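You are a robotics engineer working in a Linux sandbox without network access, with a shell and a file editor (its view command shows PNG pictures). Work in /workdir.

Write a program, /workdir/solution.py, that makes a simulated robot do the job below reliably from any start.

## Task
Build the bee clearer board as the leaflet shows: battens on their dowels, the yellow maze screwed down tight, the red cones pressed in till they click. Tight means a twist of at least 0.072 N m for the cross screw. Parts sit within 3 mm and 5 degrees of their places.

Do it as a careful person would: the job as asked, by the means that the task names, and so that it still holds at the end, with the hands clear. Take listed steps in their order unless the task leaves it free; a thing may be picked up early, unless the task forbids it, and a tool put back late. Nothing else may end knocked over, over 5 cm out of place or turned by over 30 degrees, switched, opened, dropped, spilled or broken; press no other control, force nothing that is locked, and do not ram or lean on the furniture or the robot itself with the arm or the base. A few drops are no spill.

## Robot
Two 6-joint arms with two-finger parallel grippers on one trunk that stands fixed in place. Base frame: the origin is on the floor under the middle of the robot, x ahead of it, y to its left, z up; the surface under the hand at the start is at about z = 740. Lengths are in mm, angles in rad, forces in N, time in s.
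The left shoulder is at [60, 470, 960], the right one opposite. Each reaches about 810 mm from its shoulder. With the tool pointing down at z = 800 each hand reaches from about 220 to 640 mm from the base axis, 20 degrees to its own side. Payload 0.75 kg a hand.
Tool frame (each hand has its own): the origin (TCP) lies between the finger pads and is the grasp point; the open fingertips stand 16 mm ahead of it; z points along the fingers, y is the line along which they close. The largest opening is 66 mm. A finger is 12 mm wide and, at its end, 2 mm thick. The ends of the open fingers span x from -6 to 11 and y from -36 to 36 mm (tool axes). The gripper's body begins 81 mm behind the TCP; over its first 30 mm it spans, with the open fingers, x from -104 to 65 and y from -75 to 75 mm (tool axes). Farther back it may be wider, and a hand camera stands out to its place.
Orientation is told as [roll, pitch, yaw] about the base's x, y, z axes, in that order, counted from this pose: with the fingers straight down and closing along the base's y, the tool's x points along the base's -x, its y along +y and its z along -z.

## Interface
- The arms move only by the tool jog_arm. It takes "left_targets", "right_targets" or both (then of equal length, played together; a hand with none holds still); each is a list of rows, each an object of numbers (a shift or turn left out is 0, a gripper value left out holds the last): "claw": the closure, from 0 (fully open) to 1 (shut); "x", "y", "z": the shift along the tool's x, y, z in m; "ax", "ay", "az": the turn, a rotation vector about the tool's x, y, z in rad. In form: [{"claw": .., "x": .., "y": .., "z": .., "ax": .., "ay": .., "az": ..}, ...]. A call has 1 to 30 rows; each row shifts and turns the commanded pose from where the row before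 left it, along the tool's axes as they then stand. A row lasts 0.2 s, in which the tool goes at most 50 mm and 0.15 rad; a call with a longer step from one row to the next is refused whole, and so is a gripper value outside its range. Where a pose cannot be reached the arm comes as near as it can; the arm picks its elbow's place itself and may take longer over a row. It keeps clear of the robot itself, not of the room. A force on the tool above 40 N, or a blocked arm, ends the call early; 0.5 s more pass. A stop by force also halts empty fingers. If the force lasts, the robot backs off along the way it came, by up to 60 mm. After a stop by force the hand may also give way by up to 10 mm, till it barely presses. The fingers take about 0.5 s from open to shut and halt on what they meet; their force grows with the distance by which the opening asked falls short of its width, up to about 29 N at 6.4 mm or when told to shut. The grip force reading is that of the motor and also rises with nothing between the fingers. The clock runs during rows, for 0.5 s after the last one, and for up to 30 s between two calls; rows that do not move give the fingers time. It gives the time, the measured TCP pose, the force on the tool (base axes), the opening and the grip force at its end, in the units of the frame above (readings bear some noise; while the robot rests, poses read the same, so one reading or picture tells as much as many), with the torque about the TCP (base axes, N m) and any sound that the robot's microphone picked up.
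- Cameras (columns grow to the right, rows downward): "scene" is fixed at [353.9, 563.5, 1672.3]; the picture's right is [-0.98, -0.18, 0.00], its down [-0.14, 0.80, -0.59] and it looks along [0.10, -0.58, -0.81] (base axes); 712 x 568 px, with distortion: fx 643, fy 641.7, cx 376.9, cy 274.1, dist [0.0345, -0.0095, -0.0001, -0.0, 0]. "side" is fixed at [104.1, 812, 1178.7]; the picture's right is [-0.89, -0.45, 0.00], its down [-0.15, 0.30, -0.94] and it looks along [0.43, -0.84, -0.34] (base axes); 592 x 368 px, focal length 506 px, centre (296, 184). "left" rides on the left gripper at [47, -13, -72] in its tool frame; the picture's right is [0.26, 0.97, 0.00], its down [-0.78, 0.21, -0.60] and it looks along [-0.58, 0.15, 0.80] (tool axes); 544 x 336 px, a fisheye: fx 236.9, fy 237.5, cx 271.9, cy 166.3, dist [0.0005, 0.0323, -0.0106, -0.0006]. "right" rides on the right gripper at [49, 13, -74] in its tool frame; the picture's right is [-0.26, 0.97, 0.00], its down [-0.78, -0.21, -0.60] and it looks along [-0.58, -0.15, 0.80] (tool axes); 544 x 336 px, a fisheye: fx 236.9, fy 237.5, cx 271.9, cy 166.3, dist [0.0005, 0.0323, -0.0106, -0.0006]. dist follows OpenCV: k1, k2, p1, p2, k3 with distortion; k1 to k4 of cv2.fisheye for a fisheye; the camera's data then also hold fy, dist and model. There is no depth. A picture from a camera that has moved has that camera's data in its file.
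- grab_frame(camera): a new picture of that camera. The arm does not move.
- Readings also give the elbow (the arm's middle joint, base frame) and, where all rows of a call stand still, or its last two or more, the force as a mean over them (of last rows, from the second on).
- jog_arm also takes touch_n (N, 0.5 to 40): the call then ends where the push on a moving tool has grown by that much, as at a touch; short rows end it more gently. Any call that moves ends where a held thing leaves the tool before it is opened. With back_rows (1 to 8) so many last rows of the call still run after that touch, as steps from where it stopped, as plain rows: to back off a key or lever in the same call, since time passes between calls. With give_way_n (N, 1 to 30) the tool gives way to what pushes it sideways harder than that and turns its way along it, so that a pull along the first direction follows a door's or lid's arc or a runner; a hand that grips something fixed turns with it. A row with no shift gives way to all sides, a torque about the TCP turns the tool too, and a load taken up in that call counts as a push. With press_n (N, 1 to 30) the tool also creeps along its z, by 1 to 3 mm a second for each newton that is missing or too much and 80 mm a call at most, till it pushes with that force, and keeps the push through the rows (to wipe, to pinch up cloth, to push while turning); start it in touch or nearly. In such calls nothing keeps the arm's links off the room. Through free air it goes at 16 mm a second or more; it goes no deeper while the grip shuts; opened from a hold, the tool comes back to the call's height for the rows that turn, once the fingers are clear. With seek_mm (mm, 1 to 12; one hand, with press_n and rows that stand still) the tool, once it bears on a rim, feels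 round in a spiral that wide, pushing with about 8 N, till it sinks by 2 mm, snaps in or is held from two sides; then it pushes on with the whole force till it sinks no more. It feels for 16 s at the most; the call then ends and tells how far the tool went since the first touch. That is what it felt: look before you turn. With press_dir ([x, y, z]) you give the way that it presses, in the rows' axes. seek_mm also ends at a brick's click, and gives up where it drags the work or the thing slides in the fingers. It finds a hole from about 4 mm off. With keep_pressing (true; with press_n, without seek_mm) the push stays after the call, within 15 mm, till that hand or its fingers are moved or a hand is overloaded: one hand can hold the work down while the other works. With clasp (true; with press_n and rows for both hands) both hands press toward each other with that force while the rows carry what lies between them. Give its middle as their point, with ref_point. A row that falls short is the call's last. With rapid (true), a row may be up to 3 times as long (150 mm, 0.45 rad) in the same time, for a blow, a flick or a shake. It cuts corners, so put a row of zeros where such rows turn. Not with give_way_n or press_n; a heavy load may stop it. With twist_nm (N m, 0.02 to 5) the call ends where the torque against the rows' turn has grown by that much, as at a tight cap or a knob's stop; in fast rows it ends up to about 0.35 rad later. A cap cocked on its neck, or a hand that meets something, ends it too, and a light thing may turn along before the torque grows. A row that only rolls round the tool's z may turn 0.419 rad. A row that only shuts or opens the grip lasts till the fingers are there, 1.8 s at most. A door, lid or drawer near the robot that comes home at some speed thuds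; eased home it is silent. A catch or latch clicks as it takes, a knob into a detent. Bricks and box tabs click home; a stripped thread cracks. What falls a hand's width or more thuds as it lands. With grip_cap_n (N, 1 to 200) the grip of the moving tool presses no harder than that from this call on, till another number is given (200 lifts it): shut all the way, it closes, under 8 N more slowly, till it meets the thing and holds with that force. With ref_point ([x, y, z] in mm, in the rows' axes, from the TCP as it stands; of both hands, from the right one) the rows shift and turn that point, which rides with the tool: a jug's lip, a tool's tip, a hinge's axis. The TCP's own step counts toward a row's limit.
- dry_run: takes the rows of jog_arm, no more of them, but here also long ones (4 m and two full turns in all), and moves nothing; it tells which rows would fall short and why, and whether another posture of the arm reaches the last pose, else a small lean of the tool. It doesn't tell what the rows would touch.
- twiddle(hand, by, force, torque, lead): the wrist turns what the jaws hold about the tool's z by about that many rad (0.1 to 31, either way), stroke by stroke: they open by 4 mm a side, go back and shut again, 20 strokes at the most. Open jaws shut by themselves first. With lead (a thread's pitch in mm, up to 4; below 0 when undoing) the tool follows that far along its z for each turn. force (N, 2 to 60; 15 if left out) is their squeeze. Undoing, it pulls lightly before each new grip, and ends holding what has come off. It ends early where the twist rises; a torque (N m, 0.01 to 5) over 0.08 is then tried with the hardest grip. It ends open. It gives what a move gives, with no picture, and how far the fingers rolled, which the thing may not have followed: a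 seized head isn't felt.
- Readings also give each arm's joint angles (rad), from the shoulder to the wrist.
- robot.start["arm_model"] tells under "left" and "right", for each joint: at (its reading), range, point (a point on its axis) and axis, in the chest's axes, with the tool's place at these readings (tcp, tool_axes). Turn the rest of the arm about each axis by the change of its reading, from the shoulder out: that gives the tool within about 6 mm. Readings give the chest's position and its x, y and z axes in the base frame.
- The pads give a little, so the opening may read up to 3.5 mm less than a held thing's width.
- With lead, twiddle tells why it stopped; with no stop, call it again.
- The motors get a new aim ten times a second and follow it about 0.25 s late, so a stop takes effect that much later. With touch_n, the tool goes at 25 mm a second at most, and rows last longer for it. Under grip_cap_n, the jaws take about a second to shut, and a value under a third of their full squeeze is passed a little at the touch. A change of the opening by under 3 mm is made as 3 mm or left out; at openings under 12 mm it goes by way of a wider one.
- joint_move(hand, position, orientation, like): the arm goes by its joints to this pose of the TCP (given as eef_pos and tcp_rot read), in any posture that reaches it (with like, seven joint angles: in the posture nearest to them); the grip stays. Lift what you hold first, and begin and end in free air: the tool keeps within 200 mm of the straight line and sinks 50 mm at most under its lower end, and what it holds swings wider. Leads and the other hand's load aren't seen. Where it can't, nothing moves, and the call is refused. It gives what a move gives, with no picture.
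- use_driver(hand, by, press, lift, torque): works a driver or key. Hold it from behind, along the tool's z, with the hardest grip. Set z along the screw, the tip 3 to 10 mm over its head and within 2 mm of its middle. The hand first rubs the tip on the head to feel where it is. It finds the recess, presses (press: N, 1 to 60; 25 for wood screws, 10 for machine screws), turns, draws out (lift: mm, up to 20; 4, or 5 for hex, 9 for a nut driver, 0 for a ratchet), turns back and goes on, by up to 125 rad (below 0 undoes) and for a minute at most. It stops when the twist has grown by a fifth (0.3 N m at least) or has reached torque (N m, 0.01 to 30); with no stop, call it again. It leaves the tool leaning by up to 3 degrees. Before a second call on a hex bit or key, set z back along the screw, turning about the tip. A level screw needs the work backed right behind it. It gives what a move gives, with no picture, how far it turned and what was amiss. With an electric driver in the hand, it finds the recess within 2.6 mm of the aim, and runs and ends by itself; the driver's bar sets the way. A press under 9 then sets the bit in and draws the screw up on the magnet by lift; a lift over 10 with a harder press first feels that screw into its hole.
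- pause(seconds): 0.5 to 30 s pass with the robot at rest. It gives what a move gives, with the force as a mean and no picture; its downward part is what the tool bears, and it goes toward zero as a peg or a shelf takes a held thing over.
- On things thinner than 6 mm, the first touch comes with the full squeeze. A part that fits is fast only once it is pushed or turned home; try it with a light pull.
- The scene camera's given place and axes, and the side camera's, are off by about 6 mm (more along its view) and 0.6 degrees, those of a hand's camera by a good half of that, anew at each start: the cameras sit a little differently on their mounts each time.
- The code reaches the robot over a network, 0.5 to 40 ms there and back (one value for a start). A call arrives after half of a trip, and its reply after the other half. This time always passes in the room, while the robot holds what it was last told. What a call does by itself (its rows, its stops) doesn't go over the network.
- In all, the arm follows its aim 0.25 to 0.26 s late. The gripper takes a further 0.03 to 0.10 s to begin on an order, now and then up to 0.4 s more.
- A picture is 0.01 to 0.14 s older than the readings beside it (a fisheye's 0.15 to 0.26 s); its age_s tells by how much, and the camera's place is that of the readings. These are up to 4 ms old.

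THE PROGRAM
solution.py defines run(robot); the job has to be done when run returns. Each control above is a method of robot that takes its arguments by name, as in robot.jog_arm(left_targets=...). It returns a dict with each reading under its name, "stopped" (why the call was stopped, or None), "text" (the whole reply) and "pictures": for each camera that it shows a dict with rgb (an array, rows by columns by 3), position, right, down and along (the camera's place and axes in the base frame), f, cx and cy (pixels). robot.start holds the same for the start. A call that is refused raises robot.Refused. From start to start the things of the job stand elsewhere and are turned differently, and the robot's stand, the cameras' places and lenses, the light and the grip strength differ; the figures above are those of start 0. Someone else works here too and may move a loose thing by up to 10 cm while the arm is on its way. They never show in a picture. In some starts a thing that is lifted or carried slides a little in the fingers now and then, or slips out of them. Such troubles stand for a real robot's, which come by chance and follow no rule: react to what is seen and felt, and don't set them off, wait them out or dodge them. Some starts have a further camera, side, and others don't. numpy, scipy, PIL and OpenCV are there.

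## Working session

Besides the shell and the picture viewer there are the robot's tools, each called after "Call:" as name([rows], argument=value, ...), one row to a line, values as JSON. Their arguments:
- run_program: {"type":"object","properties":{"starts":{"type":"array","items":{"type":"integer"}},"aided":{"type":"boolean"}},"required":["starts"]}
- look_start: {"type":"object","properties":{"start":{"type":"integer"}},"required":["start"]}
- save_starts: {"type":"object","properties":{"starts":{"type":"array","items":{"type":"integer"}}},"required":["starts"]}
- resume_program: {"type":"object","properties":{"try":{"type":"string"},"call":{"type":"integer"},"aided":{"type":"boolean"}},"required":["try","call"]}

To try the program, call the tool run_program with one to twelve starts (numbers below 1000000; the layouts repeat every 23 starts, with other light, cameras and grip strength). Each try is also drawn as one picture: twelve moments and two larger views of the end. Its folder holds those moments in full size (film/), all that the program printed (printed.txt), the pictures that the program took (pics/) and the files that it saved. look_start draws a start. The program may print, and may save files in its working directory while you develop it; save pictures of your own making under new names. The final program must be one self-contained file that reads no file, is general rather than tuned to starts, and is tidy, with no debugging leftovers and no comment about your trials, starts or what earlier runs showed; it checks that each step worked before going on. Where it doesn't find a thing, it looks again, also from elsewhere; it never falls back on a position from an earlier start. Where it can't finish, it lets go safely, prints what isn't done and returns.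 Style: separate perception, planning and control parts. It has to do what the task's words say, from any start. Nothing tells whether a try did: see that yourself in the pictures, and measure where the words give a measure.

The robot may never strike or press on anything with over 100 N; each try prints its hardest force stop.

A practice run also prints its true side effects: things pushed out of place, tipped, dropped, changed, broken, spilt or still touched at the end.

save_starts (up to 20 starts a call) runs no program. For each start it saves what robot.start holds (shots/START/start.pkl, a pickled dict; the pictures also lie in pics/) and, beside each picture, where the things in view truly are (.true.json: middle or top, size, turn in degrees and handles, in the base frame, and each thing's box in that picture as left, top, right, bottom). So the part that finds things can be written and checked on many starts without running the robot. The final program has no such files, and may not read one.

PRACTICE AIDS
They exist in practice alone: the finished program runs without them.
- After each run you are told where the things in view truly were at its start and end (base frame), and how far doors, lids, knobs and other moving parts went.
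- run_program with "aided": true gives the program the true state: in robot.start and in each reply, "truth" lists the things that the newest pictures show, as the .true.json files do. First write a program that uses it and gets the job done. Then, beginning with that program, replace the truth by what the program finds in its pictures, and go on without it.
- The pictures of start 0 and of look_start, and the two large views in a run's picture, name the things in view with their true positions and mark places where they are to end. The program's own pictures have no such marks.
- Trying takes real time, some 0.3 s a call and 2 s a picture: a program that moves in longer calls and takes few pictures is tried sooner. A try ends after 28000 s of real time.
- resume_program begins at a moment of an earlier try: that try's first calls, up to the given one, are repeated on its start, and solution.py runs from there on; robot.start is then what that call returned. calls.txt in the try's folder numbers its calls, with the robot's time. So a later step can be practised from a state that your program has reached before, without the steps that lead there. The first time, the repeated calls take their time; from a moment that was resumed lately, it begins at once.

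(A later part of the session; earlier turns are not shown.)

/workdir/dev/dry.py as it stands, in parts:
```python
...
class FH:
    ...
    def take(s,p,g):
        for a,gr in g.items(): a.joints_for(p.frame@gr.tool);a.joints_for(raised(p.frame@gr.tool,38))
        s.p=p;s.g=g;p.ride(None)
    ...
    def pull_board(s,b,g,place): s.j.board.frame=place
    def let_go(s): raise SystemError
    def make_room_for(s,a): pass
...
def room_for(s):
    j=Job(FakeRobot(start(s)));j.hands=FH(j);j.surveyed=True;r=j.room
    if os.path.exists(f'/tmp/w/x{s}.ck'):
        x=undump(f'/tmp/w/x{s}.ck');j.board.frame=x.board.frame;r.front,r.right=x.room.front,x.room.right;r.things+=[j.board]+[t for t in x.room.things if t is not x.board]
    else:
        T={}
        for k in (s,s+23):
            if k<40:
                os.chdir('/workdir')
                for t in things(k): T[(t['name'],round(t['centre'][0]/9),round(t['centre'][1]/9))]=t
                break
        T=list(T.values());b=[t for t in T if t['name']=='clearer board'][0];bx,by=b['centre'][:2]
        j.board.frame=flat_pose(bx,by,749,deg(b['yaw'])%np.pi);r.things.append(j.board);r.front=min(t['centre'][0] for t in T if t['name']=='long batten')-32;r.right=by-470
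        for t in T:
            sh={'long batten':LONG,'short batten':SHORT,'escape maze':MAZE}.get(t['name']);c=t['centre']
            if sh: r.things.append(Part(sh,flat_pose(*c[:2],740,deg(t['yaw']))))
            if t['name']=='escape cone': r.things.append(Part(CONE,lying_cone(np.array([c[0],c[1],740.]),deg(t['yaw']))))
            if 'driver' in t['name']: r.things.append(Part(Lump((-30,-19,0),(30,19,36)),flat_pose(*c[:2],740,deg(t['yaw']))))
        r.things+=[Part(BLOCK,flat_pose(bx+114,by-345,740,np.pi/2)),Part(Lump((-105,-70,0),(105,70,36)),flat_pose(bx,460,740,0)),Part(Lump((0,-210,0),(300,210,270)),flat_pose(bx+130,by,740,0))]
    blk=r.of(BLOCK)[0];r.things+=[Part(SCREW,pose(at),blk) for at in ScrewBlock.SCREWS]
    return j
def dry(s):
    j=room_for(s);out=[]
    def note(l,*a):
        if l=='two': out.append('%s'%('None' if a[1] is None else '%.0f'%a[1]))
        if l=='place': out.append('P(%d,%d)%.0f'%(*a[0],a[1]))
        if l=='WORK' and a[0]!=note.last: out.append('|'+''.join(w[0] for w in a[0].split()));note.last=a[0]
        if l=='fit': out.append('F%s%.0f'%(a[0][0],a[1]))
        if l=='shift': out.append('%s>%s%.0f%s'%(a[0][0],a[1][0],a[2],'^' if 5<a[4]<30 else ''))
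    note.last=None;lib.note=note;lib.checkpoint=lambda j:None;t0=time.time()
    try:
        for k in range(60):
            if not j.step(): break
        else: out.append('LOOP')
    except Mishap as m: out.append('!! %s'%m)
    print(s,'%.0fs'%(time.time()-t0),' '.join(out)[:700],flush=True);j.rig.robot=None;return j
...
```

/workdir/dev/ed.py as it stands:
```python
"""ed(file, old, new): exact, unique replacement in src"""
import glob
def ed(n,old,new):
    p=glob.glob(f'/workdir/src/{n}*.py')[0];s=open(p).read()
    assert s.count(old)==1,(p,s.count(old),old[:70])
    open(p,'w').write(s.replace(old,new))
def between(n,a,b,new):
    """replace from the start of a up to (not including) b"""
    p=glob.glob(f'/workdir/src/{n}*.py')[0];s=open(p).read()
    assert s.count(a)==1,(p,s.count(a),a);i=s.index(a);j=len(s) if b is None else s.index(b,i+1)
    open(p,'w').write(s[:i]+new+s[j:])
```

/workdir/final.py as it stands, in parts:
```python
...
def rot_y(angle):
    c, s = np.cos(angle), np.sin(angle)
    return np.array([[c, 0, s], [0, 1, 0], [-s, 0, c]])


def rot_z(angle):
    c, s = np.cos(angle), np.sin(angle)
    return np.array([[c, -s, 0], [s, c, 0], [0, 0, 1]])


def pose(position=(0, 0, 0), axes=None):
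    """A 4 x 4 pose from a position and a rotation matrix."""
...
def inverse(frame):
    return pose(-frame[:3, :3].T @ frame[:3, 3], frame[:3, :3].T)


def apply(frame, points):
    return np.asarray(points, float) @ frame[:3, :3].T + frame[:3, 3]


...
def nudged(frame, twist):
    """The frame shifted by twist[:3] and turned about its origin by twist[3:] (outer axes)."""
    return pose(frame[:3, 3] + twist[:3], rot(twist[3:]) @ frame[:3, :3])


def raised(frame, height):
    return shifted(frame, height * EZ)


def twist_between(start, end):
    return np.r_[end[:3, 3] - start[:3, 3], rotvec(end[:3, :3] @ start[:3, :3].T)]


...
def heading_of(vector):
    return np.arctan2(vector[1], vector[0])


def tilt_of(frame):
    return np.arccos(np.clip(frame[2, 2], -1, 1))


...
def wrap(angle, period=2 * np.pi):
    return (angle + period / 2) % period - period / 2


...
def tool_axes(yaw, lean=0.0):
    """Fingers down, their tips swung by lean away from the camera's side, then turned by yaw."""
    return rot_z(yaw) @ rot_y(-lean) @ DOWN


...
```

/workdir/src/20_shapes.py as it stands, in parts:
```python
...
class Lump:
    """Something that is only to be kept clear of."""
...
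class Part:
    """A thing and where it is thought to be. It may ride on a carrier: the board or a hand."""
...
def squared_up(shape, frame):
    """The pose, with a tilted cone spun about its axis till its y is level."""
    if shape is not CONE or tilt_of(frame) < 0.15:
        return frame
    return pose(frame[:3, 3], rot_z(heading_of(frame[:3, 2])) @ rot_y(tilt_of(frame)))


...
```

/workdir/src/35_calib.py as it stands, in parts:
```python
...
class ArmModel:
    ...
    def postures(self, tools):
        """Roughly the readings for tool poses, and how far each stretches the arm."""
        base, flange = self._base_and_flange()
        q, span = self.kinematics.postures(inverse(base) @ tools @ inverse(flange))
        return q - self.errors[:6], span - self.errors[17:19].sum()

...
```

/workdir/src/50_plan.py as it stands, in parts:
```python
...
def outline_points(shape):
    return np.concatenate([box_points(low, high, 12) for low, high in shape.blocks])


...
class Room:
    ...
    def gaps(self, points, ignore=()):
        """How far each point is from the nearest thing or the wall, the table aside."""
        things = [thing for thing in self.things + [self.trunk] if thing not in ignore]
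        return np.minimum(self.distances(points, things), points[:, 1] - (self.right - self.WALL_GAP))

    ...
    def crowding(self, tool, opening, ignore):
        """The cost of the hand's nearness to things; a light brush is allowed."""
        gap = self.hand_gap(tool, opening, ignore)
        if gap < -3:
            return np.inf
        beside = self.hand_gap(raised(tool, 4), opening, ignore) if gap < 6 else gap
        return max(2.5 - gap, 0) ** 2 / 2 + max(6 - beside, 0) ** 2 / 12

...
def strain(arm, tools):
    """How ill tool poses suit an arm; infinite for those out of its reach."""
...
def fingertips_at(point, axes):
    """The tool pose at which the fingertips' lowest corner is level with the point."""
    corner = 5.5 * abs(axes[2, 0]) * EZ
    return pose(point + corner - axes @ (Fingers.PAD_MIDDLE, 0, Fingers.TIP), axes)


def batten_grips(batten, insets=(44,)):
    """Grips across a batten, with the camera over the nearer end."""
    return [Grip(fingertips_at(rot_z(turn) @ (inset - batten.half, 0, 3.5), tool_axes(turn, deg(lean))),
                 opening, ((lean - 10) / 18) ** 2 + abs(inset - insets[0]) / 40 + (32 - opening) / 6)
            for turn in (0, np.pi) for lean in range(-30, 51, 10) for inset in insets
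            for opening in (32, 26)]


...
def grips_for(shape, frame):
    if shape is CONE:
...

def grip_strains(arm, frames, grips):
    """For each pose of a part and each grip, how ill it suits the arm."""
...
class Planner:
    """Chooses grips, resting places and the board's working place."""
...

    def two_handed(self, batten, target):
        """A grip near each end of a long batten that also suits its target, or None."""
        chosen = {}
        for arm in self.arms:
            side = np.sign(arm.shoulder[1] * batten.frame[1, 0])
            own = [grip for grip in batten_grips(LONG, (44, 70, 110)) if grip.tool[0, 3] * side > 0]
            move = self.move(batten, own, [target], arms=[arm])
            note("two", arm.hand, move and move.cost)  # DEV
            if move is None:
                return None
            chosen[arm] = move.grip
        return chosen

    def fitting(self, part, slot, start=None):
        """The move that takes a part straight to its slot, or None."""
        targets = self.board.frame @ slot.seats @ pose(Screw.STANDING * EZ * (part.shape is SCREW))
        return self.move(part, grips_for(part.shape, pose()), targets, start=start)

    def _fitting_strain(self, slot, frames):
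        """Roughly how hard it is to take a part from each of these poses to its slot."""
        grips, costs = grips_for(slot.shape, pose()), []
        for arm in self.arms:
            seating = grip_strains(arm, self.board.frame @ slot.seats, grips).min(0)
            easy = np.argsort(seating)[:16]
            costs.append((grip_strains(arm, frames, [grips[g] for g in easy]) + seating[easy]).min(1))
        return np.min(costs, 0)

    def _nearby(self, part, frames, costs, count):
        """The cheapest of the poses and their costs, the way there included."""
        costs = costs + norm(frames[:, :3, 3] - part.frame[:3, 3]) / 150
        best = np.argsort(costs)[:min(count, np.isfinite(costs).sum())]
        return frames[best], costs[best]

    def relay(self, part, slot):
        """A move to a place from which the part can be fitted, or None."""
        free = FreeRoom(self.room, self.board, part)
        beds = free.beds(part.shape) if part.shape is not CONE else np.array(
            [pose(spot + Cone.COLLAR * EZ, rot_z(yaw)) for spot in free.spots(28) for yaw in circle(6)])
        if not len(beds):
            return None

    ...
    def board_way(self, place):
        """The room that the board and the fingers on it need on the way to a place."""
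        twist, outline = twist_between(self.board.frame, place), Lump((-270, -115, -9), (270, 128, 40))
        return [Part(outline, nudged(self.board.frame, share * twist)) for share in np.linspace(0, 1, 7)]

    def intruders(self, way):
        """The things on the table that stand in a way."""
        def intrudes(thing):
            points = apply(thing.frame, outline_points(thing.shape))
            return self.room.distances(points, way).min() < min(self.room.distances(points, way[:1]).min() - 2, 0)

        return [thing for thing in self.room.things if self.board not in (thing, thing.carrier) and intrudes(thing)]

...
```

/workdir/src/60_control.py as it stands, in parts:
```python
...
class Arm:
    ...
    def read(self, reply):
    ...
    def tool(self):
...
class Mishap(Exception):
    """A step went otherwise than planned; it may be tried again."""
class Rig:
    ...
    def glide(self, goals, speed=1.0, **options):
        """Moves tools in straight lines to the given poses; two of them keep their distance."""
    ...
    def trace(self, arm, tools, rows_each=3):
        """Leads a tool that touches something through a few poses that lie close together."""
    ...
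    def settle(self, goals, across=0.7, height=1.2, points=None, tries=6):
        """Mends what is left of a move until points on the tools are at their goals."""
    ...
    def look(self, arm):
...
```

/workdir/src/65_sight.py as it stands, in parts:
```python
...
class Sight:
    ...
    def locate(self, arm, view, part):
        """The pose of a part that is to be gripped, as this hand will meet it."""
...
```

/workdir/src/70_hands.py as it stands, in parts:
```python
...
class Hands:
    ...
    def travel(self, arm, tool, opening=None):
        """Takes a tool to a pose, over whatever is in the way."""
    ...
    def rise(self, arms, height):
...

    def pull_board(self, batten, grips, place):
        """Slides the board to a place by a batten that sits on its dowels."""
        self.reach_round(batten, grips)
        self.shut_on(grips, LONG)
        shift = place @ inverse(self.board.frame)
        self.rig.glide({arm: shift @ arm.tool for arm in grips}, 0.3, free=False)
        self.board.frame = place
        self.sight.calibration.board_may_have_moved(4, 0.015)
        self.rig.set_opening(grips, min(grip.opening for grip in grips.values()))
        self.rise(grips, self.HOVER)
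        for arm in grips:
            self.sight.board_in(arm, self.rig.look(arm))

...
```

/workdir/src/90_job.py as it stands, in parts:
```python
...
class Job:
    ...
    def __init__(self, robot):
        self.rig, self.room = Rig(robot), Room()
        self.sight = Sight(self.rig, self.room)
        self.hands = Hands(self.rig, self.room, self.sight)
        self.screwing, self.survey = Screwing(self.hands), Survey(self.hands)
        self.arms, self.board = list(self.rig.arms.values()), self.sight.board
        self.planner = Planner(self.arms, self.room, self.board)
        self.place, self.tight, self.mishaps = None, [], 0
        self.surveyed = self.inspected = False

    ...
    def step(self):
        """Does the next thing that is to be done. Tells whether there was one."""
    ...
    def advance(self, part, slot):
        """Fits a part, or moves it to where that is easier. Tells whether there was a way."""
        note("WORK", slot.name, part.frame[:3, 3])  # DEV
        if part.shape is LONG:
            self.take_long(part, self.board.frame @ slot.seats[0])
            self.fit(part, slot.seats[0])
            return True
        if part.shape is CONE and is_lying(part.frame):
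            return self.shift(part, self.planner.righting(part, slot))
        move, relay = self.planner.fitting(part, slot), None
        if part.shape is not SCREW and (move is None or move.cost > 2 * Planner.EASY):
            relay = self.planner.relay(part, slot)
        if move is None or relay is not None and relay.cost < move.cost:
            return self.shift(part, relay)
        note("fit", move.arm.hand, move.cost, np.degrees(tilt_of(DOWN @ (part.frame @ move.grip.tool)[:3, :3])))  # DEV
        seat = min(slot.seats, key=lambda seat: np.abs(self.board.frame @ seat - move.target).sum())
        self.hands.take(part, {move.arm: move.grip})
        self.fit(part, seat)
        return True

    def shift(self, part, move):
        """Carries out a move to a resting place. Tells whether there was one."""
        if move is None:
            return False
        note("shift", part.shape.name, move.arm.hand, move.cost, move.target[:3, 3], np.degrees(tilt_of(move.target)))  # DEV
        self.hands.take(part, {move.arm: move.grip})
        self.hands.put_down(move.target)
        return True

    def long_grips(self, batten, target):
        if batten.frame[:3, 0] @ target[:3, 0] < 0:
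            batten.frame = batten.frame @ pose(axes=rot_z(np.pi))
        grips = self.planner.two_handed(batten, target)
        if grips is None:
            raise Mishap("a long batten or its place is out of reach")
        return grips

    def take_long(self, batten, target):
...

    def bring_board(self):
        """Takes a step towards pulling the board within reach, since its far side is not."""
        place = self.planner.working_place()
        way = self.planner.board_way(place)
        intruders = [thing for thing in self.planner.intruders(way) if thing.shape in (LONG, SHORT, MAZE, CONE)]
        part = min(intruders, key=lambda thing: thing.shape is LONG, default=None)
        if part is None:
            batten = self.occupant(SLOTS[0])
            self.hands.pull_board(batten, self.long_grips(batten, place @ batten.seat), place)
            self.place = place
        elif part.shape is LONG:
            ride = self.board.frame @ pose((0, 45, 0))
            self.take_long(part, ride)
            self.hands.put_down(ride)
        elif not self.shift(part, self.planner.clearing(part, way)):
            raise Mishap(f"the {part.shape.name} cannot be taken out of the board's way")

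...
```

View /workdir/v/a.png

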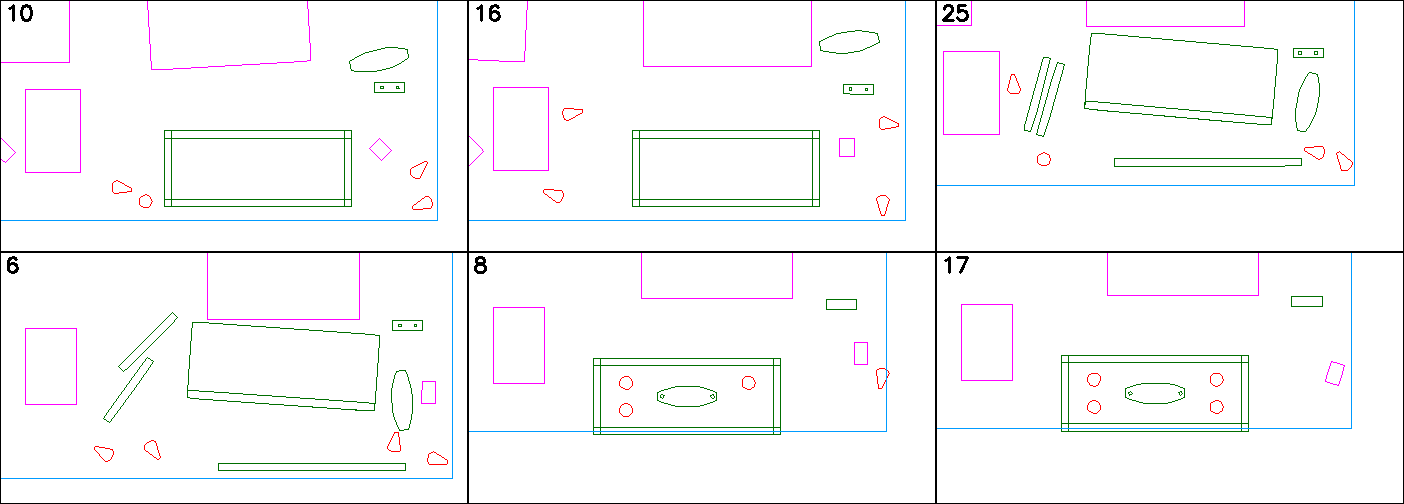

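```bash
cd /workdir/dev && python - <<'EOF'
from ed import *
between('50','    def two_handed','    def fitting','''    def two_handed(self, batten, target):
        """The cost of taking a long batten to a target by both ends, and each arm's grip."""
        cost, chosen = 0.0, {}
        for arm in self.arms:
            side = np.sign(arm.shoulder[1] * batten.frame[1, 0])
            own = [grip for grip in batten_grips(LONG, (44, 28, 70, 110)) if grip.tool[0, 3] * side > 0]
            move = self.move(batten, own, [target], arms=[arm])
            if move is None:
                return np.inf, None
            cost, chosen[arm] = cost + move.cost, move.grip
        return cost, chosen

    def ride(self, batten):
        """Where a long batten can lie on the board while that is moved."""
        def cost(place):
            frame = self.board.frame @ place
            gap = self.room.gaps(apply(frame, outline_points(LONG)), [batten, self.board]).min()
            return self.two_handed(batten, frame)[0] + abs(place[0, 3]) / 25 + 50 * (gap < 5)

        return self.board.frame @ min((pose((x, y, 0)) for x in (0, 35, -35, 70, 105) for y in (45, 55)), key=cost)

    def raking(self, part):
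        """A stroke of the shut fingers that hooks the far side of a long part and swings that end nearer.

        Gives the arm and its tool's poses, or None.
        """
        half, outline = part.shape.blocks[:, 1, 0].max(), outline_points(part.shape)
        best = (np.inf, None)
        for arm, end, swing in itertools.product(self.arms, (1, -1), deg([50, 35, 20])):
            far = np.sign(part.frame[:3, 1] @ (part.frame[:3, 3] - arm.shoulder))
            pivot = -0.35 * half * end * EX
            frames = [part.frame @ pose(pivot, rot_z(-end * far * angle)) @ pose(-pivot)
                      for angle in np.linspace(0, swing, 5)]
            if any(self.room.gaps(apply(frame, outline), [part] + self.room.of(BLOCK)).min() < 0 for frame in frames[1:]):
                continue
            afterwards = grip_strains(arm, frames[-1:], grips_for(part.shape, part.frame)).min()
            for turn, lean in itertools.product(deg([0, 30, -30, 90, -90]), deg(np.arange(10, 50, 5))):
                hook = np.array([end * (half - 24), far * (24 + 12 * np.tan(lean)), 2.5])
                axes = rot_z(heading_of(apply(part.frame, hook) - arm.shoulder)) @ rot_y(-lean) @ tool_axes(turn)
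                tools = np.array([fingertips_at(apply(frame, hook), axes) for frame in frames])
                cost = strain(arm, tools).max() + min(afterwards, 20) + 1 / swing
                if cost < best[0]:
                    cost += max(self.room.crowding(tool, 0, [part] * (k > 0)) for k, tool in enumerate(tools))
                    best = min(best, (cost, (arm, tools)), key=lambda pair: pair[0])
        note("rake", best[0])  # DEV
        return best[1]

''')
between('50','        twist, outline = twist_between(self.board.frame, place)','    def intruders','''        twist = twist_between(self.board.frame, place)
        ends = np.concatenate([[-260, 260]] + [batten.local[0, 3] + (-260, 260) * EX[:1] for batten in self.room.of(LONG)
                                               if batten.carrier is self.board])
        outline = Lump((ends.min() - 10, -115, -9), (ends.max() + 10, 128, 40))
        return [Part(outline, nudged(self.board.frame, share * twist)) for share in np.linspace(0, 1, 7)]

''')
ed('50','batten.local[0, 3] + (-260, 260) * EX[:1] for batten','apply(batten.local, LONG.blocks)[..., 0].ravel() for batten')
ed('50','''        ends = np.concatenate([[-260, 260]] + [apply(batten.local, LONG.blocks)[..., 0].ravel() for batten in self.room.of(LONG)
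                                               if batten.carrier is self.board])
        outline = Lump((ends.min() - 10, -115, -9), (ends.max() + 10, 128, 40))
''','''        middles = [0] + [batten.local[0, 3] for batten in self.room.of(LONG) if batten.carrier is self.board]
        outline = Lump((min(middles) - 270, -115, -9), (max(middles) + 270, 128, 40))
''')
ed('70','''    def pull_board(self''','''    def rake(self, part, arm, tools):
        """Leads the shut fingers along a stroke behind a part, having looked at it from close by."""
        self.make_room_for([arm])
        self.travel(arm, raised(tools[0], self.HOVER), 40)
        planned = inverse(part.frame)
        tools = self.sight.locate(arm, self.rig.look(arm), part) @ planned @ tools
        self.rig.glide({arm: raised(tools[0], 16)}, opening=0, grip_cap_n=10)
        self.rig.glide({arm: tools[0]}, 0.5, free=False)
        self.rig.settle({arm: tools[0]}, 3.0, 1.5, tries=3)
        self.rig.trace(arm, tools[1:], 4)
        self.rise([arm], self.HOVER)

    def pull_board(self''')
between('90','    def long_grips','    def bring_board','''    def long_grips(self, batten, target):
        _, grips = self.planner.two_handed(batten, target)
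        if grips is None:
            raise Mishap("a long batten or its place is out of reach")
        return grips

''')
ed('90','''            self.take_long(part, self.board.frame @ slot.seats[0])
''','''            self.hands.take(part, self.long_grips(part, self.board.frame @ slot.seats[0]))
''')
ed('90','''            ride = self.board.frame @ pose((0, 45, 0))
            self.take_long(part, ride)
''','''            ride = self.planner.ride(part)
            self.hands.take(part, self.long_grips(part, ride))
''')
ed('90','''        if move is None or relay is not None and relay.cost < move.cost:
''','''        cost = min([np.inf] + [option.cost for option in (move, relay) if option is not None])
        if part.shape in (SHORT, MAZE) and cost > 2 * Planner.EASY + 6 * self.rakes and self.rake(part):
            return True
        if move is None or cost < move.cost:
''')
ed('90','''    def shift(self''','''    def rake(self, part):
        """Swings an end of a part nearer. Tells whether there was a way."""
        stroke = self.planner.raking(part)
        if stroke is None:
            return False
        self.hands.rake(part, *stroke)
        self.rakes, self.surveyed = self.rakes + 1, False
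        return True

    def shift(self''')
ed('90','self.place, self.tight, self.mishaps = None, [], 0','self.place, self.tight, self.mishaps, self.rakes = None, [], 0, 0')
ed('20','''    """The pose, with a tilted cone spun about its axis till its y is level."""
    if shape is not CONE or''','''    """Of the poses that look alike, a long batten's with its x to the left and a tilted cone's with its y level."""
    if shape is LONG and frame[1, 0] < 0:
        return frame @ pose(axes=rot_z(np.pi))
    if shape is not CONE or''')
p='/workdir/dev/dry.py';s=open(p).read()
s=s.replace("    def let_go(s)","""    def rake(s,p,arm,tools):
        half=p.shape.blocks[:,1,0].max();a,b=[apply(inverse(p.frame),apply(t,16*EZ)) for t in (tools[0],tools[-1])];pivot=-0.35*half*np.sign(a[0])*EX
        ang=wrap(heading_of(b-pivot)-heading_of(a-pivot));p.frame=p.frame@pose(pivot,rot_z(ang))@pose(-pivot);print('  rake',arm.hand,np.degrees(ang),np.degrees(tilt_of(tools[0][:3,:3]@DOWN)),tools[0][:3,3],p.frame[:3,3],arm.model.postures(tools)[1])
    def let_go(s)""")
s=s.replace("            if not j.step(): break","            j.surveyed=True\n            if not j.step(): break")
s=s.replace("    blk=r.of(BLOCK)[0]","    for t in r.of(LONG): t.frame=squared_up(LONG,t.frame)\n    blk=r.of(BLOCK)[0]")
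s=s.replace("        if l=='two'","        if l=='rake': out.append('R%.0f'%a[0])\n        if l=='two'")
open(p,'w').write(s)
EOF
cd /workdir; python dev/dry.py 10 16 25 6
```

```text
  rake right 50.224811551017815 25.000000000000004 [ 707.45 -389.2   760.6 ] [ 675.83 -466.44  739.97] [568.38 548.62 528.76 509.78 492.74]
10 24s |nlb P(393,-116)3 c>l3^ P(393,-116)2 P(393,-116)2 |flb |lsb Fl0 |rsb s>l4 Fr0 |m R4 Fr1 |rs Fr0 |ls Fr0 |c1 Fl0 |c2 c>l3^ Fl0 |c3 c>r3 |c4 c>r1^ Fr0 |c3 c>r5 c>r6^ Fr0
16 12s |nlb P(393,-116)2 P(393,-116)2 |flb |lsb Fl0 |rsb s>l4 Fr0 |m Rinf !! no maze can be taken where it lies
25 17s |nlb P(444,-8)7 s>l1 P(444,-8)5 c>l2^ P(444,-8)4 P(444,-20)8 s>l1 P(444,-20)6 c>l1 P(444,-20)5 |flb |lsb Fl0 |rsb s>l3 Fr0 |m Fr1 |rs Fr3 |ls Fr2 |c2 Fl0 |c3 c>r2^ Fr0 |c1 c>l1 c>l1^ Fl0 |c4 c>r5^ Fr0
6 5s |nlb P(402,-116)3 s>l1 P(402,-116)2 !! a long batten or its place is out of reach
```

```bash
cd /workdir && wc -l src/* && cat dev/wrap.py && cat dev/build.py
```

```text
    19 src/00_head.py
   210 src/10_geometry.py
   354 src/20_shapes.py
   184 src/30_fit.py
   122 src/35_calib.py
   175 src/40_find.py
   444 src/50_plan.py
   226 src/60_control.py
   121 src/65_sight.py
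   302 src/70_hands.py
   123 src/75_screws.py
   122 src/80_survey.py
   209 src/90_job.py
  2611 total
import sys
sys.path.insert(0,'/workdir/dev')
import lib
def run(robot): lib.main(robot,stop=lambda job:job.mishaps>2)
"""src/*.py -> one self-contained file"""
import glob,re,sys
out=sys.argv[1] if len(sys.argv)>1 else '/workdir/final.py'
parts=[''.join(l for l in open(f) if not l.rstrip().endswith('# DEV')).strip('\n') for f in sorted(glob.glob('/workdir/src/*.py'))]
text='\n\n\n'.join(parts)+'\n'
text=re.sub(r'\n{4,}','\n\n\n',text)
text=re.sub(r'\n\n\n( +\S)',r'\n\n\1',text)
compile(text,out,'exec')
assert not re.search(r'\b(note|checkpoint|trace_move)\(',text)
open(out,'w').write(text);print(out,text.count('\n'),'lines; longest',max(map(len,text.splitlines())))
```

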